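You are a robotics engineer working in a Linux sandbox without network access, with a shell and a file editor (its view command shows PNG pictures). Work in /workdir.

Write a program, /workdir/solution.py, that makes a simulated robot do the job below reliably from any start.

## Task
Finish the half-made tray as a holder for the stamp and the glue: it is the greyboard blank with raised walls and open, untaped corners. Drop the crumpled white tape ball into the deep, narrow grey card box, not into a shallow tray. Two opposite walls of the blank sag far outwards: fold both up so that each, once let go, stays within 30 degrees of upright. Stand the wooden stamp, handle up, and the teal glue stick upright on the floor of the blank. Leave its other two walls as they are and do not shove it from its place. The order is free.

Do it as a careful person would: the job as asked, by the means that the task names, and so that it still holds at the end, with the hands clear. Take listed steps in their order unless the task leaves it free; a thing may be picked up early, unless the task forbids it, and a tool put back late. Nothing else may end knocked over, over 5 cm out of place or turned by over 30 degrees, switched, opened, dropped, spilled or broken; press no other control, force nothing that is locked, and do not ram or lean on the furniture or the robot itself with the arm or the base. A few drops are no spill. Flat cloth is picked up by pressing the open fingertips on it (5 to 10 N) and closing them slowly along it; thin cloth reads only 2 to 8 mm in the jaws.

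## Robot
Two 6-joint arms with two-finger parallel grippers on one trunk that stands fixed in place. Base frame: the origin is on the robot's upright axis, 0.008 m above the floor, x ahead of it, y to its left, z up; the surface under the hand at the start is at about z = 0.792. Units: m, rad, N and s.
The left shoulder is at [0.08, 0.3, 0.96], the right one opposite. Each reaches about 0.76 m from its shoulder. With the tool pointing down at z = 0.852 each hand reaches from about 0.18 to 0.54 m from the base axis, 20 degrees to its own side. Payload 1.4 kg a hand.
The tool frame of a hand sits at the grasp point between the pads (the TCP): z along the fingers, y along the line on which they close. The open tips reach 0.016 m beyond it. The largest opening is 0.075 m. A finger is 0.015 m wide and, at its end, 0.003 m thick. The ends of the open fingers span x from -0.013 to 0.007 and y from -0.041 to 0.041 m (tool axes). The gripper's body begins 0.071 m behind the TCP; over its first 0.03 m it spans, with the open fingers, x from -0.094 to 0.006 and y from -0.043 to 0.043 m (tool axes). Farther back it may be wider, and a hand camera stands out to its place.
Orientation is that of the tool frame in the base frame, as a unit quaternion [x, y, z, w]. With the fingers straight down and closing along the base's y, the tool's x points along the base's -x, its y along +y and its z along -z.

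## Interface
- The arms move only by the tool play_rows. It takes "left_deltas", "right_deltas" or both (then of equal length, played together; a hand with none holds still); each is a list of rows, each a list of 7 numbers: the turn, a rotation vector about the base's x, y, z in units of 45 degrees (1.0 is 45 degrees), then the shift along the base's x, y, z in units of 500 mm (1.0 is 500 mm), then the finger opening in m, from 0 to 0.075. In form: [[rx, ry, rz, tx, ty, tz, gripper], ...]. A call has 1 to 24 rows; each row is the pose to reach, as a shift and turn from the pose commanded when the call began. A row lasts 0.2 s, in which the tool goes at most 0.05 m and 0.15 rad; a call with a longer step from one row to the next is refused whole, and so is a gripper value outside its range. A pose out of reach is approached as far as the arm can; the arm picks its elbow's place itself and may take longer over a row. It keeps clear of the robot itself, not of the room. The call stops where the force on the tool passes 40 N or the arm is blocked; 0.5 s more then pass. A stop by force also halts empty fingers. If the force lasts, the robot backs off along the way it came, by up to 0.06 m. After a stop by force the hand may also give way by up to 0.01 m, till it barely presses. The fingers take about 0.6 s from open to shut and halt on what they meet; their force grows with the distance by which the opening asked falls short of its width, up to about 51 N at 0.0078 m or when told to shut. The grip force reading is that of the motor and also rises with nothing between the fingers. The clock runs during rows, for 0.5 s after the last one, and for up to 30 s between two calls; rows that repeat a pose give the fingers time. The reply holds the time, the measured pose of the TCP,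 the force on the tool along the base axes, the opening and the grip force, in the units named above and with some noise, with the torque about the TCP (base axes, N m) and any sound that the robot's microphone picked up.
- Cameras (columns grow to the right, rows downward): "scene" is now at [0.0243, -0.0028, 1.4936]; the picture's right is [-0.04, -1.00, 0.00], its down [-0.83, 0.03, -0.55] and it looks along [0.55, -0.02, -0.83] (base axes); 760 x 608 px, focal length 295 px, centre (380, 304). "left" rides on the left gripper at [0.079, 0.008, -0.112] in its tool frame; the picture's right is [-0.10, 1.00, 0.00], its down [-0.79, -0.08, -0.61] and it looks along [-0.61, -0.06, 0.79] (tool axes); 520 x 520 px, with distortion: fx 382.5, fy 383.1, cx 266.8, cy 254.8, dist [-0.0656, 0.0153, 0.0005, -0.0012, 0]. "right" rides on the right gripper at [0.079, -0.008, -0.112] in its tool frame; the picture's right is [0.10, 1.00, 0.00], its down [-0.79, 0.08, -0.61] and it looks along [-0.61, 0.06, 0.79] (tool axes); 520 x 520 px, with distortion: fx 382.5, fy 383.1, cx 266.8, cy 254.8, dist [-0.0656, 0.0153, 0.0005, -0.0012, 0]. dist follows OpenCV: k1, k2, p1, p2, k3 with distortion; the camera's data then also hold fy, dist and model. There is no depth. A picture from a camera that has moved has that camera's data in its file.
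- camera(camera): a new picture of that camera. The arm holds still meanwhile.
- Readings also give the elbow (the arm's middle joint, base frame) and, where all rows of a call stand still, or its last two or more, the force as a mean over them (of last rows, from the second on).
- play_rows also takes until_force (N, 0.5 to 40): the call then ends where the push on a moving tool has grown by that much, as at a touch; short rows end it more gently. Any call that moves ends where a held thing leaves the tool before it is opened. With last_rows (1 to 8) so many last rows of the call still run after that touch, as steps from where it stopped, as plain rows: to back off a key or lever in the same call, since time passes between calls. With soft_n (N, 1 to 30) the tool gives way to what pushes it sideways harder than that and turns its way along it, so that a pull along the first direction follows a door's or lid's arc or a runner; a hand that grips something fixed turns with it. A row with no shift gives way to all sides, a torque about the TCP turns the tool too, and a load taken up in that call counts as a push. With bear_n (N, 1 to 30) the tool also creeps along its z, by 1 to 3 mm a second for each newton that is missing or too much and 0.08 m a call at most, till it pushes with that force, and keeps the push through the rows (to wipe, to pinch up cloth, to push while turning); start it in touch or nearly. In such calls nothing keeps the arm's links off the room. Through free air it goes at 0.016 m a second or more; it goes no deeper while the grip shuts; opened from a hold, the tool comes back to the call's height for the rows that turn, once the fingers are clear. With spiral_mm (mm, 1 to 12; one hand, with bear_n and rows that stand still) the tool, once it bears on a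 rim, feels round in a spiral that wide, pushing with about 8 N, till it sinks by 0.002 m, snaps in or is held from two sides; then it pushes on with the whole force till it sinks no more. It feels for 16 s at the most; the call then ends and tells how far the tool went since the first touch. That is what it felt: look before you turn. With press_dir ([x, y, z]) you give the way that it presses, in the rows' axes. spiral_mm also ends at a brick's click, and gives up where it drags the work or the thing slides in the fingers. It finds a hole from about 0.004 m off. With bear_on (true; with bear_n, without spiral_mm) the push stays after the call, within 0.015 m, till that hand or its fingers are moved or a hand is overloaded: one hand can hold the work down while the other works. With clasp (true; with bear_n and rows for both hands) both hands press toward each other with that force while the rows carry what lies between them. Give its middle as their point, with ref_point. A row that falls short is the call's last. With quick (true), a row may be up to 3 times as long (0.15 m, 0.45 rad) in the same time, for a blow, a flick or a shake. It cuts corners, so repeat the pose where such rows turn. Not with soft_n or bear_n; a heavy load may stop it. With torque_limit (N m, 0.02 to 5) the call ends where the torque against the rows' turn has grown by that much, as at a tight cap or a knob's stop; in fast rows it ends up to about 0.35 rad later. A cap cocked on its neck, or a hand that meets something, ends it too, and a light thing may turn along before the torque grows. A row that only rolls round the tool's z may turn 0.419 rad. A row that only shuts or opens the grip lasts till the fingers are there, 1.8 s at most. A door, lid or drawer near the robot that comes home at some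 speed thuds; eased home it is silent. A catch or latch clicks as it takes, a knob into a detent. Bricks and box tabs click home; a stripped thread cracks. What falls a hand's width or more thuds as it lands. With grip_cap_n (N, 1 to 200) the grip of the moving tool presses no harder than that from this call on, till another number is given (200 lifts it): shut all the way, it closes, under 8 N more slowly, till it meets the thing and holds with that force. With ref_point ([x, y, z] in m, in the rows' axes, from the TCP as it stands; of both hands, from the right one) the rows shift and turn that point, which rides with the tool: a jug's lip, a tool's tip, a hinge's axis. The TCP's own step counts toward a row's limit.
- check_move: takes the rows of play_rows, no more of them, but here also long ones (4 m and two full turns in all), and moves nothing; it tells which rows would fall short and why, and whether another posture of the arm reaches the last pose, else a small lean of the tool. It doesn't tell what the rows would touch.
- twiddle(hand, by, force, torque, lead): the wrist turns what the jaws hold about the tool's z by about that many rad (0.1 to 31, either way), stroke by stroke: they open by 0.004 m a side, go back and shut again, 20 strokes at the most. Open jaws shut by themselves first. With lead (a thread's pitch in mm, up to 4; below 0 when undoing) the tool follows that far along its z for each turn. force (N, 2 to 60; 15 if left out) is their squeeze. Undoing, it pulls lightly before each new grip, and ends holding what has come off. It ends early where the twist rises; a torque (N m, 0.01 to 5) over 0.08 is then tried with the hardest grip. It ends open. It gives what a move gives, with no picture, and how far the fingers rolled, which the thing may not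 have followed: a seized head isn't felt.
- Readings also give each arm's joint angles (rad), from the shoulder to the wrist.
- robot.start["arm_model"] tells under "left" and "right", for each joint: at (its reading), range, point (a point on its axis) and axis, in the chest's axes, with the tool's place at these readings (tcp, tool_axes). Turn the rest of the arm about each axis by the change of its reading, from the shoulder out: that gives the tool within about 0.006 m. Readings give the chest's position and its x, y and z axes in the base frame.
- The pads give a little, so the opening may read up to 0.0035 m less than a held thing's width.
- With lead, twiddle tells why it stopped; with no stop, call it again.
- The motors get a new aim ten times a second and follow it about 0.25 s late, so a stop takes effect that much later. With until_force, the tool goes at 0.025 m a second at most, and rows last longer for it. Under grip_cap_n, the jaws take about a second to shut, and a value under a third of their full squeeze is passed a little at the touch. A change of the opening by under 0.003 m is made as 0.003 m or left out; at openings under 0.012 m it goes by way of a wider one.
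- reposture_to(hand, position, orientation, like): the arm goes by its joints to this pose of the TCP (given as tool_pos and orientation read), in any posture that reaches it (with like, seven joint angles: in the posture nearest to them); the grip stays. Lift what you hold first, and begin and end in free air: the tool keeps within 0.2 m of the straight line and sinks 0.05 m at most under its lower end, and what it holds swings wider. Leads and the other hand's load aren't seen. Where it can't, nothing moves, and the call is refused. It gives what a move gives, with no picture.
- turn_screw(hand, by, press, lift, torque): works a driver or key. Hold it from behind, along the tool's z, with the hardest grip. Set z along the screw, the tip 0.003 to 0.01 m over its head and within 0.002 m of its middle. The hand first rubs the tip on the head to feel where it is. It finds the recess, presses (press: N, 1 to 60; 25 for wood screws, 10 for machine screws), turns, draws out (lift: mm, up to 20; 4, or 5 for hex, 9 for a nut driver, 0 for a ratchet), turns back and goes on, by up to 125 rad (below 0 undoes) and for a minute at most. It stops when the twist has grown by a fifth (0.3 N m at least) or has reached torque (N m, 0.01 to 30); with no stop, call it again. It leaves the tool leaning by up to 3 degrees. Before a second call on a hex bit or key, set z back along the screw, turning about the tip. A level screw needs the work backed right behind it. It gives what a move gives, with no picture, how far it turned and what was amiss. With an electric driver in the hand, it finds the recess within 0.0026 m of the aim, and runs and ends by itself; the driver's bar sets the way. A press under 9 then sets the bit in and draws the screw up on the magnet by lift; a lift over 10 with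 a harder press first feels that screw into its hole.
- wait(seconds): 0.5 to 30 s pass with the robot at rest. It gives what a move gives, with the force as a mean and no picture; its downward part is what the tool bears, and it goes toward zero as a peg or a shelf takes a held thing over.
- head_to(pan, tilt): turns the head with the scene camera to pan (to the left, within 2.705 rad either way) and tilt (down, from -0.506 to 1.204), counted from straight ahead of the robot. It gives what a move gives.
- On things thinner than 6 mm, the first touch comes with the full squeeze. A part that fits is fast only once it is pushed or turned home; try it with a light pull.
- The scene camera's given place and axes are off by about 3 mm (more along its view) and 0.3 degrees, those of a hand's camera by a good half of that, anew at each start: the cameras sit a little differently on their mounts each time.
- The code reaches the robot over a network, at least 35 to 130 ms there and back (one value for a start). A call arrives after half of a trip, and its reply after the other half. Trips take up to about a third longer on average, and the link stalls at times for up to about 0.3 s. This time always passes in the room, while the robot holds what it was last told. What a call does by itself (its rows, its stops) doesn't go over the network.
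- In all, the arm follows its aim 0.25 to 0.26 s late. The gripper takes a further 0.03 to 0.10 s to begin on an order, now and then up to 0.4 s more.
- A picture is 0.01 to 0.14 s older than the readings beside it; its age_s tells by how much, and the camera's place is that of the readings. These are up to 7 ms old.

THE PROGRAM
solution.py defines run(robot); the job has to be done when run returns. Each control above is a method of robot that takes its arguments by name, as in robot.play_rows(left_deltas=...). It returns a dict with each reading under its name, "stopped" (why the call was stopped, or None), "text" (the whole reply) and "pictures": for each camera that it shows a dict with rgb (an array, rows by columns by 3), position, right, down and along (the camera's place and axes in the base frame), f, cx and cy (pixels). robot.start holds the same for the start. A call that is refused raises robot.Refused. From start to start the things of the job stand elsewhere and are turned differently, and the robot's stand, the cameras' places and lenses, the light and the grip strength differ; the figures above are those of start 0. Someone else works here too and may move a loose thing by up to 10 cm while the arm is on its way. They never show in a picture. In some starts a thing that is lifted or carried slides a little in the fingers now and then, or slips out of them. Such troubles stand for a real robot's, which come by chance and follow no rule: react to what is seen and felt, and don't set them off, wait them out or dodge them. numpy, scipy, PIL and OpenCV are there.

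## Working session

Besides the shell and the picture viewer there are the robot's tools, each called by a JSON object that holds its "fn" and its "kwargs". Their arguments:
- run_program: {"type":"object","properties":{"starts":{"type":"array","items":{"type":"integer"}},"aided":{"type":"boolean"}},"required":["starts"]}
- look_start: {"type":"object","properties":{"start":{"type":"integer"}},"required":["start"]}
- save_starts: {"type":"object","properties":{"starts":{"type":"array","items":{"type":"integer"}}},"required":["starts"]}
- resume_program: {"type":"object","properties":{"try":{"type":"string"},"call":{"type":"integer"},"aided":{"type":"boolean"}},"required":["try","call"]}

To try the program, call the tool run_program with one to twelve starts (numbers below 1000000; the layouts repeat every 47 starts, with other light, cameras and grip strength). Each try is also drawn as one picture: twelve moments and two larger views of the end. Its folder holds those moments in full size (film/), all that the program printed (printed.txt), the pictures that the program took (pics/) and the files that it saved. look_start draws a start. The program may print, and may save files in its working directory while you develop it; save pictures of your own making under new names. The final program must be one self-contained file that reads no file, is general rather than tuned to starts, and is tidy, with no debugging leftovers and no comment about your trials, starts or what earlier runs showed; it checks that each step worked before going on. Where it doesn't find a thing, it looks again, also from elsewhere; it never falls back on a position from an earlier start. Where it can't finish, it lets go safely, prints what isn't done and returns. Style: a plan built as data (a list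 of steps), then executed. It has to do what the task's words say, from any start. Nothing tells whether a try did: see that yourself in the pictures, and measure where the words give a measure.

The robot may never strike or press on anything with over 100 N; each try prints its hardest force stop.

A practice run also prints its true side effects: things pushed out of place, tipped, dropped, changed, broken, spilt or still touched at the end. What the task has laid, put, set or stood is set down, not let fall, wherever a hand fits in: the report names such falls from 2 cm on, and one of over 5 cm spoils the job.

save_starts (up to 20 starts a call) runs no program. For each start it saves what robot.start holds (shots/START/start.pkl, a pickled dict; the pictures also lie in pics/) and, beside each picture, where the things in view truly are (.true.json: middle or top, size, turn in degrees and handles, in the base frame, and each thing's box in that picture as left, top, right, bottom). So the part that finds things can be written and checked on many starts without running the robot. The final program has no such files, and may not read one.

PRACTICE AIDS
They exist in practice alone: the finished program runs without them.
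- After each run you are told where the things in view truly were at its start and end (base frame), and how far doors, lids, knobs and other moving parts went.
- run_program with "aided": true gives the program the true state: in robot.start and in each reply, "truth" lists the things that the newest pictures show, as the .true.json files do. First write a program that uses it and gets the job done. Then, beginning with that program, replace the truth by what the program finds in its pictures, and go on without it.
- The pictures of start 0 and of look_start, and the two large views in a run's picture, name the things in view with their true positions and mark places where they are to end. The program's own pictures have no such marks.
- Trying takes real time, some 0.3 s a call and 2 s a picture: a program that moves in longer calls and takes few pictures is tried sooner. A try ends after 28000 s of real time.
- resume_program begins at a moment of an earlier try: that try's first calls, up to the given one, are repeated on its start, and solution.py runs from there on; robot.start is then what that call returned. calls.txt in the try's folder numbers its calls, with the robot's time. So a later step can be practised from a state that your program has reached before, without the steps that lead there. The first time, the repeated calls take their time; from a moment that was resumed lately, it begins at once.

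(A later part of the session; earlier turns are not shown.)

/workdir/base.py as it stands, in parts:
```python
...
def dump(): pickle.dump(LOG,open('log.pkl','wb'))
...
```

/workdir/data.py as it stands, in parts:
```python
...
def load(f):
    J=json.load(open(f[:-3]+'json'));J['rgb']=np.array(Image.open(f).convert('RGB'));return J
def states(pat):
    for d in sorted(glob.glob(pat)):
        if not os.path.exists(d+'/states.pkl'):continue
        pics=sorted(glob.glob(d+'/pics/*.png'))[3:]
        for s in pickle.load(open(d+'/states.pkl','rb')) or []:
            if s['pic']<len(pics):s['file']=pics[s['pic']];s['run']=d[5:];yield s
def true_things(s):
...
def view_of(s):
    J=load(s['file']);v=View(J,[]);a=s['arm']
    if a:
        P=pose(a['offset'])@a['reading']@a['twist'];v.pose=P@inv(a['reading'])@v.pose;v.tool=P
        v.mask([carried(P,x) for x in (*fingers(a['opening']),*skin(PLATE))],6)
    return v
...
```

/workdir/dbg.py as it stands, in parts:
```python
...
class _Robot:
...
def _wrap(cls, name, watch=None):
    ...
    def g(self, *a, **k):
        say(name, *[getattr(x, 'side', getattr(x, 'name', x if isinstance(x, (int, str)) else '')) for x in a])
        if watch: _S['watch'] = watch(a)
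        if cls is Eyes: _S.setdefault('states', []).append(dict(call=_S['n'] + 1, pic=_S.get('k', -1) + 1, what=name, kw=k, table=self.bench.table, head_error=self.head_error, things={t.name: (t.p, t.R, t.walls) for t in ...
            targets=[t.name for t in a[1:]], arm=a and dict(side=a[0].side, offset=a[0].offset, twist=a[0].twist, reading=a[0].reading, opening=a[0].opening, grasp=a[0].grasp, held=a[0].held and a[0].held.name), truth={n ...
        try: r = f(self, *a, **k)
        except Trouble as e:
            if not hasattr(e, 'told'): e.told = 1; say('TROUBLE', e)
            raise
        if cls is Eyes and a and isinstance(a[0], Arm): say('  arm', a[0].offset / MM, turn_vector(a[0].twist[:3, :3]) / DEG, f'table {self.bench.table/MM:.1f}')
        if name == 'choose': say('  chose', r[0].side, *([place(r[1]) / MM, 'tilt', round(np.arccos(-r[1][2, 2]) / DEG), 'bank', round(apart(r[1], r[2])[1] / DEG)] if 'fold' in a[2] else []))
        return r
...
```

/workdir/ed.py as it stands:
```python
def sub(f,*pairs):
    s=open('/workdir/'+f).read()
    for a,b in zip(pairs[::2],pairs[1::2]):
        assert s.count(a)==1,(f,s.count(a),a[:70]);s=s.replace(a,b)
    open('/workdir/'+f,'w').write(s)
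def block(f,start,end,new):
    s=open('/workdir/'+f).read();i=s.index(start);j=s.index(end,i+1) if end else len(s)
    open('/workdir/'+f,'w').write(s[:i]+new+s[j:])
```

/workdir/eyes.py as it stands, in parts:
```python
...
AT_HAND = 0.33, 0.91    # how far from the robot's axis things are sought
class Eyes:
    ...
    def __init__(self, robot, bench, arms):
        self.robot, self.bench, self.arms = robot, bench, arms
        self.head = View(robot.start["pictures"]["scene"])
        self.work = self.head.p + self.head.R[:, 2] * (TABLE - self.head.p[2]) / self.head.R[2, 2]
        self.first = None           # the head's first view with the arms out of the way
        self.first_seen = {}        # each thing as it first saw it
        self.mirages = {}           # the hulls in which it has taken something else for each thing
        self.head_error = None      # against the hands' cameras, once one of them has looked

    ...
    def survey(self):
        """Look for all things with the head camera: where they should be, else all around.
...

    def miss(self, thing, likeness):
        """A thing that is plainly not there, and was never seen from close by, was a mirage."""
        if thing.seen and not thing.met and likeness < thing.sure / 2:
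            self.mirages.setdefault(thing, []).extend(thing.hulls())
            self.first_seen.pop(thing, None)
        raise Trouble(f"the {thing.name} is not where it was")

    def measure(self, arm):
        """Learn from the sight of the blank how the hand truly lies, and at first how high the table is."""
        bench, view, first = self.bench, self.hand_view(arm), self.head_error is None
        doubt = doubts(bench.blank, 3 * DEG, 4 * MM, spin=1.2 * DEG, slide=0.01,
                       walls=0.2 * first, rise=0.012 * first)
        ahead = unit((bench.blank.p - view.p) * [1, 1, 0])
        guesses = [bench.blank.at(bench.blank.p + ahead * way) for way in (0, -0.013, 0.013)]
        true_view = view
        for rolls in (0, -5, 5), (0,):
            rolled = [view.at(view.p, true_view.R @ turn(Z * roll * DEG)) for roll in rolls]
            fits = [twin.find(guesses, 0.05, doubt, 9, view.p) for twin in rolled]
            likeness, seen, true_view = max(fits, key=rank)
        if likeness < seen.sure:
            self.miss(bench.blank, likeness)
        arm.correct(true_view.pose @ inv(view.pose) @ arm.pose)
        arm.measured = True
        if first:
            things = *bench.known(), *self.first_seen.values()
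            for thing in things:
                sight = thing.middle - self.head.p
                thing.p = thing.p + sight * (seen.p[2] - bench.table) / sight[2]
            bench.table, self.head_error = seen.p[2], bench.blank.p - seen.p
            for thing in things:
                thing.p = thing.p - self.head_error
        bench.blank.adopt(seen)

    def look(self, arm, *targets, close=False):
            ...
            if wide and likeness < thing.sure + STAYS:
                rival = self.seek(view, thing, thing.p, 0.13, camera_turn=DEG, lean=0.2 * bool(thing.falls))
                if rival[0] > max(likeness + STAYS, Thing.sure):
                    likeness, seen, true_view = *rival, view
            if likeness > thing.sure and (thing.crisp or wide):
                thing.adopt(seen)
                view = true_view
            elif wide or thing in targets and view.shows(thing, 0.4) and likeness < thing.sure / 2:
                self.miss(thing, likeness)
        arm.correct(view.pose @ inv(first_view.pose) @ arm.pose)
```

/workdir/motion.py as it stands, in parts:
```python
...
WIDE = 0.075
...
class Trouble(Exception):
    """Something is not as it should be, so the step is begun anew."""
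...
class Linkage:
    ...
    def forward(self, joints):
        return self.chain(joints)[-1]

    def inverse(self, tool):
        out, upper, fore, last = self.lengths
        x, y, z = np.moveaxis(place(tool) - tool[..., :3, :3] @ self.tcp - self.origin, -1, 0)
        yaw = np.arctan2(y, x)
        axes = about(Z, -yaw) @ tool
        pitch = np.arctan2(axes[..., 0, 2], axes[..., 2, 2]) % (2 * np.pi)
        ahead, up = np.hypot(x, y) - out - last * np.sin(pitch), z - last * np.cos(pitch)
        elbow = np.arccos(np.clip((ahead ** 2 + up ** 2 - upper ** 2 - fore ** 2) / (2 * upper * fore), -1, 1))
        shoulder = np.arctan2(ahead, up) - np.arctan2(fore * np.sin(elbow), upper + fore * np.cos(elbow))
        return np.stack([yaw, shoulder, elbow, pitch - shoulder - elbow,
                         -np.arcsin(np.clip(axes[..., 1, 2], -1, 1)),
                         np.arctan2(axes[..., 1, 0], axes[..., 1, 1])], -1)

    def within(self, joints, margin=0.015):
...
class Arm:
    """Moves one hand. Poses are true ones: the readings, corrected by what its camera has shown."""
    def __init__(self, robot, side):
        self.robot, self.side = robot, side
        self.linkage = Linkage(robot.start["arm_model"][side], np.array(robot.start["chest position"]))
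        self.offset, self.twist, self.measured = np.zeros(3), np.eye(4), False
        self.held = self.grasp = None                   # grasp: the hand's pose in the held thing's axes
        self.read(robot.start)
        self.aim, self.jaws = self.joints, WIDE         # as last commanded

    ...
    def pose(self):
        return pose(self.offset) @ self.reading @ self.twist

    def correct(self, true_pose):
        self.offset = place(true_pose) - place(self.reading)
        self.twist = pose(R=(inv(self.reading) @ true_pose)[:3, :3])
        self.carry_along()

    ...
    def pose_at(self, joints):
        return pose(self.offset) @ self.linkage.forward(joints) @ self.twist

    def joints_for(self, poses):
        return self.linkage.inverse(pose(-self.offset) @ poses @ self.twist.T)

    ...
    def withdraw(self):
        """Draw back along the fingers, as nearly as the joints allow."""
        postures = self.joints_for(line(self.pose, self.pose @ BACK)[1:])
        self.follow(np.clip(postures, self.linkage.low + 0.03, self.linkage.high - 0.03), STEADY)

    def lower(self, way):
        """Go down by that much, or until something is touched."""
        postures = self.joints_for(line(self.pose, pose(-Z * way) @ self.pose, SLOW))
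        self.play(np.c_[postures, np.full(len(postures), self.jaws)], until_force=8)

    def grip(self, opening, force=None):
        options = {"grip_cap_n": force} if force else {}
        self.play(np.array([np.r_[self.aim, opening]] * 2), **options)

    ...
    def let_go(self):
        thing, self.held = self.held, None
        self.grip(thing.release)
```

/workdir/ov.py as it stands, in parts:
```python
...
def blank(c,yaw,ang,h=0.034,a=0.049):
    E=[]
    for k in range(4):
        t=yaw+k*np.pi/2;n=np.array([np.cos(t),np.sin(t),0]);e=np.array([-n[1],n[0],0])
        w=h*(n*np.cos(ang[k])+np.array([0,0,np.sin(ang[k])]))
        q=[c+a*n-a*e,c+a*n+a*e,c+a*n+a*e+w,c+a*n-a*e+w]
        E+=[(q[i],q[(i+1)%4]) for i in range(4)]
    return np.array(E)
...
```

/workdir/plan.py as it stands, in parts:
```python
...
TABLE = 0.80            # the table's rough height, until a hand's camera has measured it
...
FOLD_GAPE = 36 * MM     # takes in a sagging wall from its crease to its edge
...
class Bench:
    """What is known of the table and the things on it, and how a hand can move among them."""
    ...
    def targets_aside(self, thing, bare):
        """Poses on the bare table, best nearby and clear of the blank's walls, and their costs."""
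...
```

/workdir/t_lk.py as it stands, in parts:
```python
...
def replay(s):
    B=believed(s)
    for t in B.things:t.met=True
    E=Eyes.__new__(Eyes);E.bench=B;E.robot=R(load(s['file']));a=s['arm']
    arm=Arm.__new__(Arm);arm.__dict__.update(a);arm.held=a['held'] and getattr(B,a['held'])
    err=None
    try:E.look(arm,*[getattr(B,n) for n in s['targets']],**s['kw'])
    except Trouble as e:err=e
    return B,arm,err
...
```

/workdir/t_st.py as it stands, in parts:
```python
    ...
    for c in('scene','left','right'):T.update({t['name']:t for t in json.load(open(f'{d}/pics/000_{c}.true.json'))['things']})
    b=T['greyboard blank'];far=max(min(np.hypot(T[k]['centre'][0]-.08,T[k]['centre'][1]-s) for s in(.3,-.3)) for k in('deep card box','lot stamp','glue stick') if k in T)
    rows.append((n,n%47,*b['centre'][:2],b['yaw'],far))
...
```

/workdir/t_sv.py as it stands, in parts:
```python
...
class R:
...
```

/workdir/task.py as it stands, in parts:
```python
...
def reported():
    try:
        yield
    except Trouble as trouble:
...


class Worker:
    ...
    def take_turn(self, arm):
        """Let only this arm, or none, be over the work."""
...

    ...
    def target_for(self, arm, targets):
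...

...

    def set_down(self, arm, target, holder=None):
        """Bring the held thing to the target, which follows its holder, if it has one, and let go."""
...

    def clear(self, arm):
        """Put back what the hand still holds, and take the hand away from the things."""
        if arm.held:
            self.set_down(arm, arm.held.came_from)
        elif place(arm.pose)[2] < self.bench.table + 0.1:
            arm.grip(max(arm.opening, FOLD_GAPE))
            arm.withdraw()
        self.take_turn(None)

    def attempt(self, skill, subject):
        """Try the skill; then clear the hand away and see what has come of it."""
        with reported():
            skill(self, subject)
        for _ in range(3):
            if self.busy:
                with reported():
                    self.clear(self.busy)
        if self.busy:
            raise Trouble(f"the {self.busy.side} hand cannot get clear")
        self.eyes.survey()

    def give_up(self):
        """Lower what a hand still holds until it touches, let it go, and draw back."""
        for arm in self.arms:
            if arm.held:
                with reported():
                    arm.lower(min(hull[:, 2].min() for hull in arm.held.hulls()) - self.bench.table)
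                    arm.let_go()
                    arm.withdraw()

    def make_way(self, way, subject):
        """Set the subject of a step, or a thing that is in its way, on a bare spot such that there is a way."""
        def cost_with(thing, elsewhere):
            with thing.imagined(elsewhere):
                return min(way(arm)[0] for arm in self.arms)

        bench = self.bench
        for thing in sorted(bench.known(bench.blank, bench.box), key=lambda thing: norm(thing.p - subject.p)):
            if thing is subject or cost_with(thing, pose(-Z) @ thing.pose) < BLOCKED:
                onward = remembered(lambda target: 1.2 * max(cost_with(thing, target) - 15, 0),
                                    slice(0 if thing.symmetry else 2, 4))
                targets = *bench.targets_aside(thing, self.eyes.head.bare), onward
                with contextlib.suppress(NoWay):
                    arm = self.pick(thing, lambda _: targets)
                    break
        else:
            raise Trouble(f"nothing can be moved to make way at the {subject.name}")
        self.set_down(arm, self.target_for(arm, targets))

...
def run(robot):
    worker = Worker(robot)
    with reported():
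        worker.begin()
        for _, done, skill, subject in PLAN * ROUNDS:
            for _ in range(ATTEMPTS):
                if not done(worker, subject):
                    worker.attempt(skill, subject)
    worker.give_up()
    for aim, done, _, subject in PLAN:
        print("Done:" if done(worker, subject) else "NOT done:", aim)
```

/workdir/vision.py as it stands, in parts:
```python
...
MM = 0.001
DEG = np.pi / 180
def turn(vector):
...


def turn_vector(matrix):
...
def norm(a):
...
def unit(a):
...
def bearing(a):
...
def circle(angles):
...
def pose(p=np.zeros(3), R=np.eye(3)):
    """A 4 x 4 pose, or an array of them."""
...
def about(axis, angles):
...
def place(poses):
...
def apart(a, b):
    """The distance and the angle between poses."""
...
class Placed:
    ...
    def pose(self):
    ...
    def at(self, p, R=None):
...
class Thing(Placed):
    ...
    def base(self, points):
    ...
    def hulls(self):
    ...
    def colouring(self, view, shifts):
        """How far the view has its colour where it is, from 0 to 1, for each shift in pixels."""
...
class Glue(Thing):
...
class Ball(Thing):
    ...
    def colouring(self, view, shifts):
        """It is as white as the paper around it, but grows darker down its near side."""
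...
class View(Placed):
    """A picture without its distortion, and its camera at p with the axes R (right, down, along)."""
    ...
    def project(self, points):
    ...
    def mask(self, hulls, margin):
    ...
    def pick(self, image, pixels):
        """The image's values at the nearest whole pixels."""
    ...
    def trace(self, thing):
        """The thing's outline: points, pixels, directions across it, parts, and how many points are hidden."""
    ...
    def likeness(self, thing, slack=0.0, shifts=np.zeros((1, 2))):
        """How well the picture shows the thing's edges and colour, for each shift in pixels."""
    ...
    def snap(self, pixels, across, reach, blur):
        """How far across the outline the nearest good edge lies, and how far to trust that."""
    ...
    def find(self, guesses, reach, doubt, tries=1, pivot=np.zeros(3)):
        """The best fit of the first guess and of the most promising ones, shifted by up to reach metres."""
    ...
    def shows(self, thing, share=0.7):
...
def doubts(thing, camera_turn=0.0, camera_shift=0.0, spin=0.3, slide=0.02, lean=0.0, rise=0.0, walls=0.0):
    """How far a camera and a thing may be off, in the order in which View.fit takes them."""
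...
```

View /workdir/pics/m.png

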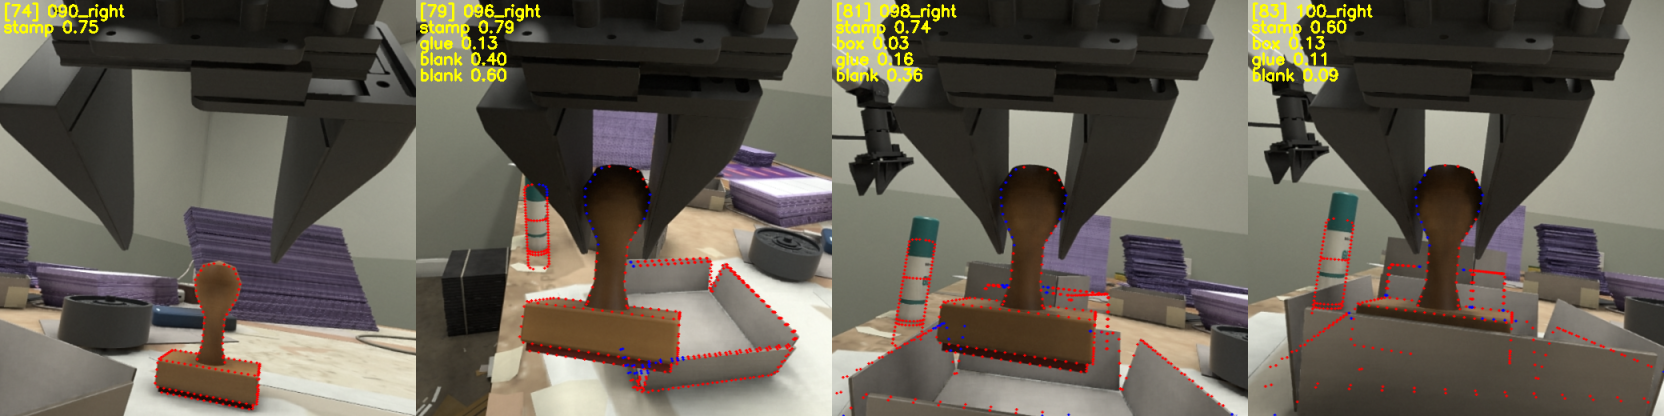

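View /workdir/pics/z.png

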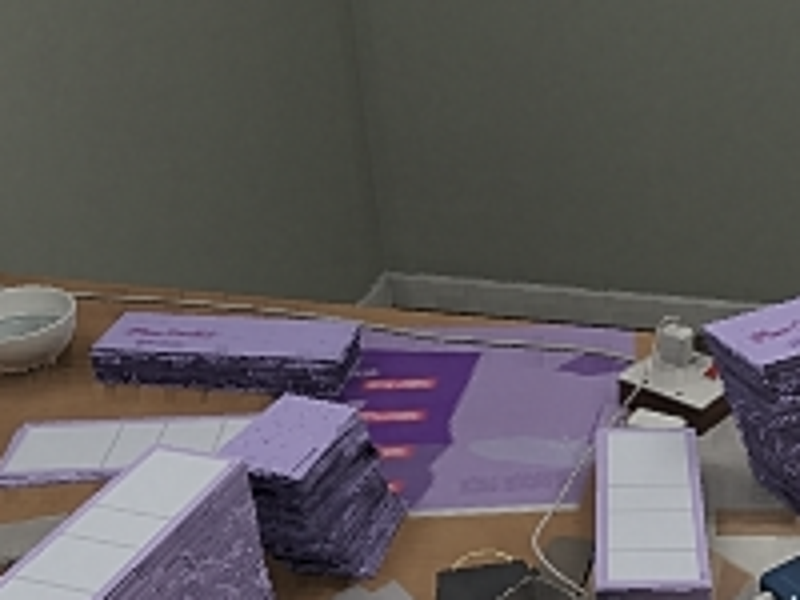

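```bash
cd /workdir && cat > t_g.py <<'E'
from data import *
ims=[]
for n in map(int,sys.argv[1:]):
    T={t['name']:t for t in json.load(open(f'shots/{n}/pics/000_scene.true.json'))['things']}
    v=View(load(f'shots/{n}/pics/000_scene.png'));c=np.array(T['glue stick']['centre']);g=Glue().at(c-Z*.0485)
    l,s,_=v.find([g],.02,doubts(g),3)
    px=v.project(s.base(np.array(s.coloured)*MM))
    print(n,l,(s.p-g.p)/MM,s.colouring(v,np.zeros((1,2))),v.pick(cv2.GaussianBlur(v.tones,(0,0),.8),px))
    o=(v.project(g.middle)-30).astype(int);im=cv2.resize(v.rgb[o[1]:o[1]+60,o[0]:o[0]+60],(360,360),interpolation=cv2.INTER_NEAREST)
    for u in (v.trace(s)[1]-o+.5)*6:cv2.circle(im,tuple(u.astype(int)),1,(255,0,0),-1)
    ims.append(im)
Image.fromarray(np.hstack(ims)).save('pics/z.png')
E
OMP_NUM_THREADS=1 python3 t_g.py 200003 200009 200010; cat sv.txt
```

```text
200003 0.5963190430166854 [-7.09 -6.57  0.  ] [1.] [[-1.16 -0.54  0.03]
 [-1.11 -0.67  0.03]
 [-0.42 -0.5   0.07]]
200009 0.4328598508357048 [6.7  0.29 0.  ] [1.] [[-1.22 -0.43 -0.  ]
 [-1.09 -0.55  0.04]
 [-0.55 -0.45  0.08]]
200010 0.49460811194274223 [-0.06  4.87  0.  ] [1.] [[-1.22 -0.72  0.05]
 [-0.73 -0.62  0.07]
 [-0.31 -0.42  0.09]]
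200003  glue 0.28 unseen;
200009  glue 0.42 at [0.5  0.23] lean 0.0 err 4;
```

View /workdir/pics/z.png

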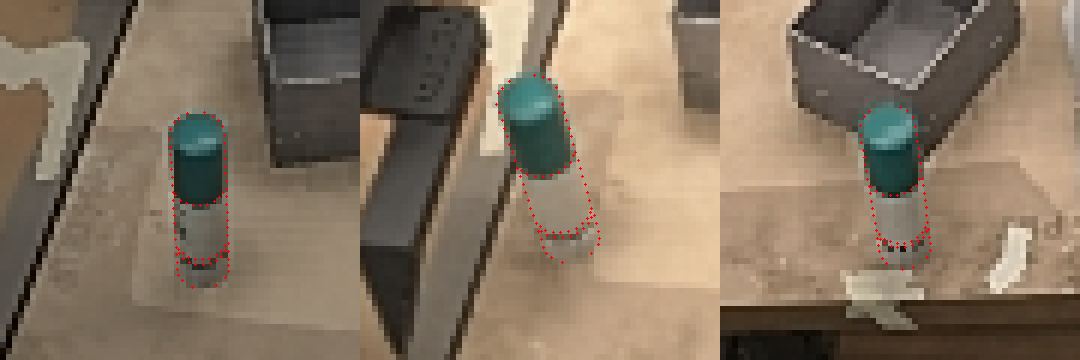

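```bash
cd /workdir && pkill -f t_sv.py; cat > t_wk.py <<'E'
from data import *
rows=[]
for d in glob.glob('shots/*'):
    n=int(d[6:]);T={}
    for c in('scene','left','right'):T.update({t['name']:t for t in json.load(open(f'{d}/pics/000_{c}.true.json'))['things']})
    J=json.load(open(f'{d}/pics/000_scene.json'));p=np.array(J['position']);a=np.array(J['along']);w=p+a*(.8-p[2])/a[2]
    P=np.array([T[k]['centre'] for k in('greyboard blank','deep card box','lot stamp','glue stick') if k in T])
    w2=unit(w*[1,1,0])*.6;R=np.array([J[k] for k in('right','down','along')]);q=(P-p)@R.T;px=q[:,:2]/q[:,2:]*J['f']+[380,304]
    rows.append((n,norm(w[:2]),bearing(w)/DEG,bearing(P[0])/DEG,(bearing(w)-bearing(P[0]))/DEG,norm((P-w)[:,:2]).max(),norm((P-w2)[:,:2]).max(),norm(P[:,:2]).min(),norm(P[:,:2]).max(),*px.min(0),*px.max(0)))
r=np.array(sorted(rows));print(np.percentile(r[:,1:],[0,5,50,95,100],axis=0));print(r[r[:,5]>.45][:,:7])
E
python3 t_wk.py
```

```text
[[  0.37 -48.37 -50.21 -12.16   0.19   0.15   0.47   0.6  224.22 192.03 341.96 238.09]
 [  0.43 -19.94 -12.99  -7.5    0.23   0.18   0.48   0.65 252.9  205.46 373.05 255.76]
 [  0.65  -0.7   -8.26   6.31   0.32   0.27   0.57   0.71 309.   290.24 443.21 331.1 ]
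 [  0.95  15.65   1.22  20.82   0.46   0.35   0.62   0.77 372.5  356.99 512.39 397.08]
 [  1.07  24.97   4.22  27.88   0.53   0.39   0.64   0.77 388.18 375.91 532.   405.97]]
[[    11.        0.89     12.91     -7.35     20.26      0.46      0.37]
 [    29.        0.97     15.81     -1.47     17.29      0.46      0.29]
 [    31.        0.94     -6.47      1.5      -7.97      0.51      0.33]
 [    38.        0.91    -11.56     -8.96     -2.61      0.49      0.3 ]
 [200003.        1.07      8.92    -10.11     19.02      0.53      0.3 ]
 [200016.        0.98     -2.8       1.5      -4.3       0.51      0.3 ]
 [200033.        0.91     12.59     -8.29     20.87      0.53      0.36]
 [200038.        0.86     -6.95      0.47     -7.42      0.49      0.37]
 [200058.        0.97     -0.73      0.57     -1.29      0.46      0.25]]
```

```bash
cd /workdir && head -c 2500 t_off3.py; echo; echo ------; head -c 1500 t_off2.py; ls runs | cut -c1-3 | uniq -c | tr '\n' ' '
```

```text
from t_meas import *
from scipy.optimize import least_squares
import os
def data(d):
    """true camera poses from hand views: things fixed at their true places (from the logged fit and its error)"""
    L=open(d+'/out.txt').read().split('\n');F=pickle.load(open(d+'/finds.pkl','rb'));pics=sorted(glob.glob(d+'/pics/*.png'))[3:]
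    out=[];side=None
    for i,l in enumerate(L):
        if re.search(r'\] (look|measure) ',l):side=l.split()[2];errs=[];n=int(L[i+1].split(']')[0][1:])
        elif 'survey' in l:side=None
        elif side and ' find ' in l and 'err' in l:
            w=l.split()
            if w[2] in('blank','box') and float(w[4])>.6:errs.append(np.array(re.search(r'err \[(.*?)\]',l).group(1).split(),float)*MM)
        elif side and '  arm ' in l and errs:
            o,t=[np.array(x.split(),float) for x in re.findall(r'\[([^\]]*)\]',l)[1:3]]
            j=[x[0][0] for x in F if x[0][1]==n][0];v=View(load(pics[j]))
            tool=v.pose@inv(pose(CAM[side][0],turn(turn_vector(np.array(CAM[side][1]).T))))
            out.append((side,tool,pose(o*MM-errs[-1])@tool@pose(R=turn(t*DEG))))
    return out
for d in sorted(glob.glob('runs/014_*')):
    D=data(d);s=int(d.split('start')[1])
    class R: start=pickle.load(open(f'shots/{s}/start.pkl','rb'))
    for side in('left','right'):
        a=Arm(R,side);rd=np.array([x[1] for x in D if x[0]==side][1:]);tr=np.array([x[2] for x in D if x[0]==side][1:])
        if len(rd)<4:continue
        q=a.linkage.inverse(rd);dq=a.linkage.inverse(tr)-q;e=place(tr)-place(rd)
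        eb=place(tr)-place(a.linkage.forward(q+dq.mean(0)));home=place(a.linkage.forward(a.joints+dq.mean(0)))-place(a.reading)
        print(f'{s:2d}',side[0],len(rd),'dq',dq.mean(0)/DEG,'mean',e.mean(0)/MM,'A',e.std(0)/MM,'B',eb.std(0)/MM,'home',home/MM)

------
from t_hand import *
from kin import Kin
from scipy.optimize import least_squares
for run in sys.argv[1:]:
    st=pickle.load(open(run+'/log.pkl','rb'))[0][1];print(run)
    for c,pic,v,p,R,q,T in views(run):
        ms=[]
        for n,th in T.items():
            if n=='ball' or norm(th.p-v.p)>0.5 or v.pick(v.free,v.trace(th)[1]).mean()<0.6:continue
            cand=v.search([th],0.05,3*MM)
            if not cand:continue
            like,th2,v2=v.fit(*cand[0],doubts(th,3*DEG,0.012,spin=0,slide=0,walls=0.0),p)
            if like<0.5:continue
            P,U,A,_=v2.trace(th2);g,tr=v2.snap(U,A,2,0.8);k=tr>0.4
            ms.append((n,P[k],(U+A*g[:,None])[k],A[k]))
        if not any(m[0] in('blank','box') for m in ms):continue
        K=Kin(st['arm_model'][c],np.array(st['chest position']))
        def res(x):
            w=copy.copy(v);w.R=turn(x[:3]*DEG)@v.R;w.p=p+x[3:]*MM+turn(x[:3]*DEG)@(v.p-p)
            return np.concatenate([((w.project(P)-U)*A).sum(1) for n,P,U,A in ms])
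        r=least_squares(res,np.zeros(6),loss='soft_l1');x=r.x
        q0=K.ik(p,R,q[[0,1,3,4,5,6]])[0];q1=K.ik(p+x[3:]*MM,turn(x[:3]*DEG)@R,q0)[0]
        print(f'{c:5s} rot',R.T@x[:3],'shift',x[3:],'dq',(q1-q0)/DEG,'q',q0,f'rms {np.sqrt(np.mean(r.fun**2)):.1f}',''.join(m[0][:2] for m in ms))
      1 003       1 005       1 006       5 007       1 008       1 009       1 010       1 011       1 012       4 013       8 014       6 015       1 016       1 017       9 019       4 020      12 021      12 022      12 023      12 024      12 028 
```

```bash
cd /workdir && cat > t_tp.py <<'E'
# true hand poses from aided runs
from data import *
from scipy.optimize import least_squares
out=[]
S=list(states(sys.argv[1]))
for s,nx in zip(S,S[1:]):
    a=s['arm']
    if not a or nx['run']!=s['run'] or s['truth']['blank'] is None:continue
    T=true_things(s);T2=true_things(nx)
    if nx['arm'] and 'blank' in T:T['blank'].walls=nx['things']['blank'][2]
    elif 'blank' in T:T['blank'].walls=nx['things']['blank'][2]
    v=view_of(s);v.others=[t for n,t in T.items() if n!=a['held']]
    if a['held']:
        h=getattr(Bench(),a['held']);h.pose=v.tool@inv(a['grasp']);v.mask(h.hulls(),14)
    th=[t for n,t in T.items() if n not in('ball',a['held']) and t.tilt<5 and v.shows(t,.35)]
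    big=[t for t in th if t.name in('blank','box')]
    if not big:continue
    c=[]
    for t in big:
        for dz in(0,-.008,.008):
            w=v.at(v.p+Z*dz)
            w=w.find([t],.03,doubts(t,3*DEG,.012,spin=0,slide=0),2,w.p)[2]
            c.append((np.mean([w.likeness(u)[0] for u in th]),w))
    w=max(c,key=lambda x:x[0])[1]
    for reach in(6,3,2):
        ms=[]
        for t in th:
            P,U,A,_,_=w.trace(t);g,tr=w.snap(U,A,reach,.8);k=tr>.4;ms.append((P[k],(U+A*g[:,None])[k],A[k]))
        mk=lambda x:w.at(w.p+x[3:]*MM,turn(x[:3]*DEG)@w.R)
        r=least_squares(lambda x:np.concatenate([((mk(x).project(P)-U)*A).sum(1) for P,U,A in ms]+[x*.1]),np.zeros(6),loss='soft_l1');w=mk(r.x)
    like=np.mean([w.likeness(u)[0] for u in th])
    out.append(dict(run=s['run'],call=s['call'],side=a['side'],reading=a['reading'],true=w.pose@inv(v.pose)@v.tool,like=like,names=[t.name for t in th],held=a['held'],what=s['what'],bel=v.tool))
pickle.dump(out,open(sys.argv[2],'wb'));print(len(out),np.percentile([o['like'] for o in out],[5,25,50,75]))
E
export OMP_NUM_THREADS=1; python3 t_tp.py 'runs/021_*' tp1.pkl & python3 t_tp.py 'runs/022_*' tp2.pkl; wait
```

```text
291 [0.47 0.56 0.64 0.68]
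312 [0.45 0.56 0.63 0.67]
```

```bash
cd /workdir && cat > t_md.py <<'E'
from data import *
import types
D=[o for f in('tp1.pkl','tp2.pkl') for o in pickle.load(open(f,'rb')) if o['like']>.52]
rob=types.SimpleNamespace(start=pickle.load(open('shots/0/start.pkl','rb')))
LK={s:Arm(rob,s).linkage for s in('left','right')}
G={}
for o in D:
    o['q']=LK[o['side']].inverse(o['reading']);o['dq']=LK[o['side']].inverse(o['true'])-o['q']
    o['tw']=turn_vector((inv(o['reading'])@o['true'])[:3,:3]);o['off']=place(o['true'])-place(o['reading'])
    G.setdefault((o['run'],o['side']),[]).append(o)
if __name__=='__main__':
  k=0
  for key,g in sorted(G.items(),key=lambda x:-np.ptp([o['q'][4] for o in x[1]]))[:3]:
    print(key)
    for o in g:print(o['call'],(o['held'] or '-')[0],(o['q']/DEG).round(),'tw',(o['tw']/DEG).round(1),'off',(o['off']/MM).round(),'dq',(o['dq']/DEG).round(1))
E
python3 t_md.py
```

```text
('021_start21', 'right')
7 - [22. 41. 45. 70.  5. 11.] tw [-1.5 -0.9  1.6] off [1. 1. 0.] dq [-0.5 -1.1  2.2 -2.3 -1.5  1.1]
9 - [20. 26. 74. 45.  2. -1.] tw [-1.1 -1.5  1.5] off [-0.  2.  1.] dq [-0.3 -1.1  2.  -2.4 -1.3  1.2]
18 b [ 30.  41.  48.  59. -15. -27.] tw [-0.3 -0.9  1.8] off [-1.  1.  2.] dq [-0.2 -0.6  0.8 -0.9 -0.8  1.8]
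20 b [ 21.  58.  39.  33. -48. -34.] tw [-0.9 -0.7  1.1] off [-4.  0.  4.] dq [-0.1 -0.6  0.7 -0.1 -1.2  1.1]
23 b [ 21.  62.  44.  24. -47. -33.] tw [-3.9 -0.1 -0.8] off [-5. -2.  3.] dq [-0.6  1.5 -4.3  6.6 -3.7 -3.9]
27 - [ 20.  39.  42.  65. -23. -34.] tw [-0.8 -2.2  1.9] off [-1. -4.  1.] dq [-1.2 -1.8  3.6 -2.9 -2.5  1.5]
31 - [25. 36. 55. 62. 12. 21.] tw [-1.2 -0.7  2.1] off [2. 1. 1.] dq [-0.4 -0.8  1.4 -1.7 -1.1  1.5]
33 - [16. 48. 51. 53. 13. 19.] tw [-0.8 -0.7  1.8] off [0. 2. 3.] dq [-0.1 -1.   1.3 -1.2 -0.5  1.6]
45 - [25. 36. 57. 61. 13. 20.] tw [-1.1 -0.7  2.2] off [1. 1. 0.] dq [-0.4 -0.9  1.6 -1.9 -0.9  1.5]
49 - [24. 35. 58. 60. 13. 20.] tw [-1.2 -0.8  2.1] off [0. 2. 1.] dq [-0.3 -1.1  1.9 -2.  -0.9  1.6]
51 - [24. 49. 52. 47.  4. 33.] tw [-1.  -0.3  2. ] off [1. 0. 2.] dq [-0.4 -0.7  1.2 -1.4 -0.9  1.6]
67 - [24. 36. 57. 60. 13. 20.] tw [-1.3 -0.6  1.8] off [1. 2. 3.] dq [-0.3 -0.8  0.9 -1.2 -1.1  1.4]
79 s [28. 33. 65. 55. 21. 32.] tw [-1.1 -0.   2.2] off [2. 0. 2.] dq [-0.6 -0.6  0.5 -0.9 -1.2  1.4]
84 s [27. 40. 89. -5. 38. 23.] tw [3.3 0.1 3.5] off [-7.  5.  4.] dq [ 1.5 -0.4 -1.2  4.2  4.1  5.8]
88 - [26. 28. 71. 49. 15. 21.] tw [-1.2 -0.2  2.1] off [0. 3. 2.] dq [-0.3 -0.5  0.4 -0.7 -1.2  1.7]
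92 - [44. 37. 48. 67.  8. 11.] tw [-0.8 -0.9  2. ] off [-1.  4. -0.] dq [ 0.  -0.7  1.4 -1.8 -0.6  1.8]
94 - [41. 35. 68. 38.  3.  1.] tw [ 0.2 -0.3  2.4] off [ 1.  6. -2.] dq [ 0.3  0.8 -0.8 -0.2  0.4  2.7]
103 g [ 20.  48.  45.  47.  -5. -13.] tw [-1.3 -0.1  1.6] off [1. 2. 3.] dq [-0.4  0.6 -1.8  1.4 -1.5  1.3]
110 - [ 17.  34.  60.  57.  -5. -12.] tw [-0.3 -0.9  1.9] off [-2.  3.  3.] dq [ 0.1 -0.9  1.1 -1.  -0.5  2. ]
('022_start9427', 'left')
9 - [-38.  39.  45.  57.  -5.  -8.] tw [-1.1 -1.   1.6] off [-3. -1.  1.] dq [-0.9 -1.4  2.5 -1.9 -1.8  1. ]
18 b [-20.  35.  54.  59.  -4. -10.] tw [-1.2 -1.2  1.6] off [-3. -2.  1.] dq [-1.  -1.4  2.3 -1.8 -2.   0.8]
23 b [-11.  44.  79.  -6.   3.  -1.] tw [-0.6 -5.2  0.9] off [-7. -1.  5.] dq [ -0.5  -1.8   7.  -10.4  -1.1   0.5]
27 - [-12.  39.  51.  55.   0.  -4.] tw [-1.5 -1.4  1.4] off [-2.  0.  1.] dq [-0.7 -2.   3.6 -2.9 -1.9  0.9]
93 - [-28.  39.  46.  64. -14. -25.] tw [-1.1 -1.9  1.3] off [-4. -4.  1.] dq [-1.4 -1.7  3.2 -2.6 -2.5  0.4]
95 - [-36.  40.  69.  28. -44. -40.] tw [-0.5 -2.4  0.3] off [-5. -2.  1.] dq [-1.2 -0.8  2.6 -3.1 -2.7  0.6]
100 g [-30.  42.  40.  62.  12.  15.] tw [-1.9  0.1  2.2] off [-1. -2.  1.] dq [-1.  -0.7  1.  -0.8 -2.4  1.3]
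102 g [-30.  60.  30.  40.  32.  23.] tw [ 1.3 -0.5  2.4] off [ 2.  3. -3.] dq [ 0.6  0.4  0.1 -0.1  1.9  2.8]
105 g [-30.  61.  39.  29.  32.  22.] tw [-1.6  0.1  2. ] off [-1. -2. -2.] dq [-0.7 -1.2  2.9 -2.7 -2.1  1.1]
('021_start13', 'right')
32 - [27. 40. 45. 70. 12. 27.] tw [ 1.7  1.7 -3.4] off [ 0. -8. -6.] dq [-0.4  2.1 -2.8  2.9  0.7 -3.3]
34 - [19. 49. 48. 59. 10. 26.] tw [ 1.4  2.7 -3.4] off [-2. -6. -4.] dq [-0.3  3.  -5.2  5.3  0.  -3.1]
45 - [27. 41. 45. 69. 11. 27.] tw [ 1.4  1.9 -3.6] off [  1. -10.  -5.] dq [-0.7  2.  -2.8  2.9  0.2 -3.8]
49 - [26. 38. 48. 67. 10. 26.] tw [ 1.5  1.9 -3.6] off [-0. -9. -6.] dq [-0.5  1.9 -2.4  2.8  0.3 -3.7]
51 - [33. 50. 51. 43. 24. 34.] tw [ 1.5  1.7 -4.3] off [  2. -11.  -8.] dq [-0.8  2.1 -2.9  2.9 -0.1 -4. ]
65 - [28. 33. 60. 58. 13. 28.] tw [ 1.5  1.7 -3.8] off [-0. -7. -7.] dq [-0.3  1.7 -1.8  2.2  0.5 -3.6]
78 s [ 11.  37.  56.  63. -28. -40.] tw [ 0.5  2.6 -2.1] off [ 1.  1. -4.] dq [ 1.   1.5 -2.3  2.2  2.5 -1.9]
83 s [ 12.  52.  50.  52. -42. -47.] tw [-1.5  1.8 -0.9] off [ 5. -4. -6.] dq [-0.3  4.1 -7.3  6.6  0.2 -3.4]
85 s [  8.  45.  70.  27. -50. -38.] tw [-1.7  2.1 -0.8] off [ 6.  0. -7.] dq [ 0.1  3.4 -6.3  6.9  0.1 -3.8]
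89 - [ 11.  40.  49.  69. -31. -53.] tw [-1.5  1.4 -1.4] off [ 4. -4. -4.] dq [-0.4  3.3 -5.4  4.7  0.1 -3. ]
```

```bash
cd /workdir && cat > t_md2.py <<'E'
from t_md import *
def wrist(L,q,true):
    ax=about(Z,-q[0])@true
    return np.r_[0,0,0,np.arctan2(ax[0,2],ax[2,2])%(2*np.pi)-q[1:4].sum(),-np.arcsin(ax[1,2])-q[4],np.arctan2(ax[1,0],ax[1,1])-q[5]]
R=[]
for key,g in G.items():
    L=LK[key[1]]
    for i,a in enumerate(g):
        if abs(a['q'][4])>25*DEG or a['q'][1:4].sum()<135*DEG:continue
        for b in g[i+1:i+5]:
            A=pose(a['off'])@b['reading']@pose(R=turn(a['tw']))
            w=wrist(L,a['q'],a['true']);W=L.forward(b['q']+w);W=pose(place(a['true'])-place(L.forward(a['q']+w)))@W
            B=L.forward(b['q']+a['dq'])
            R.append((abs(b['q'][4])/DEG,b['q'][1:4].sum()/DEG,*[apart(P,b['true'])[1]/DEG for P in(A,W,B)],*[apart(P,b['true'])[0]/MM for P in(A,W,B)],*(wrist(L,b['q'],b['true'])-w)[3:]/DEG,*(place(b['true'])-place(W))/MM))
R=np.array(R)
for name,k in(('yaw<20',R[:,0]<20),('20-35',(R[:,0]>20)&(R[:,0]<35)),('>35',R[:,0]>35),('flat',R[:,1]<125)):
    print(name,k.sum(),'rot A W B, pos A W B');print(np.percentile(R[k,2:8],[50,90,100],axis=0),'\n dw,dp',R[k,8:].mean(0),R[k,8:].std(0))
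E
python3 t_md2.py
```

```text
yaw<20 1132 rot A W B, pos A W B
[[ 0.81  0.56  0.58  3.02  2.7   3.33]
 [ 1.86  1.19  1.22  6.23  5.34  7.09]
 [ 9.5   9.51  9.51 29.32 27.89 35.22]] 
 dw,dp [-0.08 -0.01  0.02 -0.13  0.41 -0.05] [0.74 0.51 0.4  1.77 2.43 2.22]
20-35 202 rot A W B, pos A W B
[[ 1.37  0.67  0.69  4.12  3.3   4.21]
 [ 3.62  1.63  1.58  8.79  7.04  9.51]
 [ 5.22  4.62  4.62 31.09 30.2  35.54]] 
 dw,dp [ 0.18  0.    0.07  0.89 -0.63 -0.06] [0.77 0.87 0.4  1.79 4.14 3.73]
>35 30 rot A W B, pos A W B
[[ 3.93  1.19  1.34  5.57  3.47  4.96]
 [ 5.16  4.51  4.42  9.52  8.12  8.59]
 [ 6.82  6.36  6.12 11.99 10.82 11.  ]] 
 dw,dp [ 1.78  0.25  0.24 -0.65  1.51  0.45] [2.38 1.69 2.91 3.63 2.48 1.45]
flat 47 rot A W B, pos A W B
[[ 1.25  1.05  1.01  5.14  4.31  5.06]
 [ 4.43  4.39  4.3   9.95  8.34  9.2 ]
 [ 4.84  4.64  4.56 12.92 10.82 13.43]] 
 dw,dp [-0.16  0.43  0.15 -1.24  1.65 -0.66] [1.61 1.28 0.98 3.23 2.06 2.56]
```

```bash
cd /workdir && cp vision.py motion.py plan.py eyes.py task.py dbg.py bak1/ && python3 - <<'E'
from ed import *
sub('motion.py',
'''    def inverse(self, tool):
''','''    @staticmethod
    def attitude(tool, yaw):
        """The hand's pitch, yaw and roll, with the arm at that yaw."""
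        axes = about(Z, -yaw) @ tool
        return np.array([np.arctan2(axes[..., 0, 2], axes[..., 2, 2]) % (2 * np.pi),
                         -np.arcsin(np.clip(axes[..., 1, 2], -1, 1)),
                         np.arctan2(axes[..., 1, 0], axes[..., 1, 1])])

    def inverse(self, tool):
''',
'''        axes = about(Z, -yaw) @ tool
        pitch = np.arctan2(axes[..., 0, 2], axes[..., 2, 2]) % (2 * np.pi)
''','''        pitch, *wrist = self.attitude(tool, yaw)
''',
'''        return np.stack([yaw, shoulder, elbow, pitch - shoulder - elbow,
                         -np.arcsin(np.clip(axes[..., 1, 2], -1, 1)),
                         np.arctan2(axes[..., 1, 0], axes[..., 1, 1])], -1)
''','''        return np.stack([yaw, shoulder, elbow, pitch - shoulder - elbow, *wrist], -1)
''',
'''        self.offset, self.twist, self.measured = np.zeros(3), np.eye(4), False
''','''        self.offset, self.bend = np.zeros(3), np.zeros(6)       # of the hand's place and the wrist's joints
        self.measured = False
''',
'''        self.held = self.grasp = None                   # grasp''','''        self.held = self.grasp = None                           # grasp''',
'''self.joints, WIDE         # as''','''self.joints, WIDE                 # as''',
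'''        return pose(self.offset) @ self.reading @ self.twist
''','''        return self.pose_at(self.joints)
''',
'''        self.offset = place(true_pose) - place(self.reading)
        self.twist = pose(R=(inv(self.reading) @ true_pose)[:3, :3])
''','''        true, read = (self.linkage.attitude(tool, self.joints[0]) for tool in (true_pose, self.reading))
        self.bend = np.r_[0, 0, 0, true - read]
        self.offset = self.offset + place(true_pose) - place(self.pose)
''',
'self.linkage.forward(joints) @ self.twist','self.linkage.forward(joints + self.bend)',
'self.linkage.inverse(pose(-self.offset) @ poses @ self.twist.T)','self.linkage.inverse(pose(-self.offset) @ poses) - self.bend',
'until_force=8','until_force=15')
sub('eyes.py',
'''        self.work = self.head.p + self.head.R[:, 2] * (TABLE - self.head.p[2]) / self.head.R[2, 2]
''','''        self.work = circle(bearing(self.head.R[:, 2])) * np.mean(AT_HAND) + Z * TABLE
''',
'''    def miss(self, thing, likeness):
        """A thing that is plainly not there, and was never seen from close by, was a mirage."""
''','''    def miss(self, arm, thing, likeness):
        """A thing that is plainly not there, and was never seen from close by, was a mirage."""
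        arm.measured = False
''',
'self.miss(bench.blank,','self.miss(arm, bench.blank,','self.miss(thing,','self.miss(arm, thing,')
block('task.py','    def clear(self, arm):','    def make_way(','''    def clear(self, arm):
        """Put what the hand still holds back, or on a bare spot, and take the hand away from the things."""
        if arm.held:
            spots, costs = self.bench.targets_aside(arm.held, self.eyes.head.bare)
            targets = np.vstack([[arm.held.came_from], spots]), np.r_[0, costs + 30], lambda _: 0
            self.set_down(arm, self.target_for(arm, targets))
        elif place(arm.pose)[2] < self.bench.table + 0.1:
            arm.grip(max(arm.opening, FOLD_GAPE))
            arm.withdraw()
        self.take_turn(None)

    def let_down(self, arm):
        """Lower what the hand still holds until it touches, let it go, and draw back."""
        if arm.held:
            arm.lower(min(hull[:, 2].min() for hull in arm.held.hulls()) - self.bench.table)
            arm.let_go()
            arm.withdraw()

    def attempt(self, skill, subject):
        """Try the skill; then, however it went, free the hand, clear it away and see what has come of it."""
        with reported():
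            skill(self, subject)
        for retreat in (self.clear, self.clear, self.let_down, self.clear):
            if self.busy:
                with reported():
                    retreat(self.busy)
        if self.busy:
            raise Trouble(f"the {self.busy.side} hand cannot get clear")
        self.eyes.survey()

''')
sub('task.py','    worker.give_up()\n','')
sub('dbg.py','twist=a[0].twist,','bend=a[0].bend, joints=a[0].joints, tool=a[0].pose,','turn_vector(a[0].twist[:3, :3]) / DEG','a[0].bend[3:] / DEG')
E
grep -n "measured" task.py eyes.py
```

```text
task.py:56:        if self.bench.blank.seen and not arm.measured:
eyes.py:80:        arm.measured = False
eyes.py:101:        arm.measured = True
```

```bash
cd /workdir && python3 - <<'E'
from ed import *
block('eyes.py','    def miss(self','    def measure(self','''    def miss(self, arm, thing, likeness):
        """Doubt what led to a thing that is not there: the hand's pose, or the head camera's word alone."""
        if thing.seen:
            arm.measured = False
            if not thing.met and likeness < thing.sure / 2:
                self.mirages.setdefault(thing, []).extend(thing.hulls())
                self.first_seen.pop(thing, None)
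        raise Trouble(f"the {thing.name} is not where it was")

''')
sub('task.py','if self.bench.blank.seen and not arm.measured:','if self.bench.blank.seen and not (arm.measured or arm.held):')
sub('data.py',"P=pose(a['offset'])@a['reading']@a['twist'];","P=a['tool'] if 'tool' in a else pose(a['offset'])@a['reading']@a['twist'];")
sub('t_lk.py',"arm.__dict__.update(a);","arm.__dict__.update(a);arm.linkage=LK[a['side']];","class R:","rob=types.SimpleNamespace(start=pickle.load(open('shots/0/start.pkl','rb')));LK={s:Arm(rob,s).linkage for s in('left','right')}\nclass R:")
E
cat drop.py; export OMP_NUM_THREADS=1; python3 mock.py 200010 200003 & python3 t_sv.py 200003 200016 200033 31; wait; ./mk.sh vision.py motion.py plan.py eyes.py task.py dbg.py
```

```text
_pick = Worker.pick; _dropped = set()
def _dpick(self, thing, targets):
    arm = _pick(self, thing, targets)
    if thing.name not in _dropped:
        _dropped.add(thing.name); b = self.bench; rng = np.random.default_rng(int(b.blank.p[0] * 1e6) + len(_dropped))
        if thing is b.ball:
            spots = [s for s in b.blank.base(np.array([(x, y, 0) for x in (-.04, 0, .03) for y in (-.13, -.18, .13, .18)])) if all(norm(o.p - s) > o.radius + .02 for o in b.known(thing))]
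            s = spots[rng.integers(len(spots))]; goal = pose(np.r_[s[:2] - thing.p[:2], 0.0]) @ arm.pose
            if arm.strain(goal) < 99: self.travel(arm, goal)
        else:
            for _ in range(20):
                goal = pose(place(arm.pose) - Z * .02, turn(circle(np.array(rng.uniform(0, 7))) * (.5 if thing is b.glue else .9)) @ arm.pose[:3, :3])
                if arm.strain(line(arm.pose, goal)).max() < 99 and b.crowding(line(arm.pose, goal), .05, thing) < 30: arm.move(goal); break
        say('DROP', thing.name); arm.grip(.07); arm.move(pose(Z * .05) @ arm.pose); arm.grip(0); arm.check_hold()
    return arm
Worker.pick = _dpick
   tight stamp right ['travel:52', 'set_down:123', 'carry:199'] open 0.024 0.024 [40 40 40 40 40 40 40 40 40 40 40 40 40 40 40 40 27 11  6 13]
200010 calls 80 rows 415 {'table': 42, 'blank': 22, 'box': 33, 'stamp': 6, 'glue': 27, 'ball': 22} 7
200003 calls 85 rows 416 {'table': 42, 'blank': 22, 'box': 40, 'stamp': 24, 'glue': 35, 'ball': 22} 7
4
[[ 0.61  0.55  0.64  0.53  0.53 20.46]
 [ 0.62  0.57  0.64  0.54  0.55 20.84]
 [ 0.66  0.62  0.65  0.57  0.59 21.9 ]
 [ 0.7   0.64  0.71  0.62  0.61 24.38]]
1525 solution.py
```

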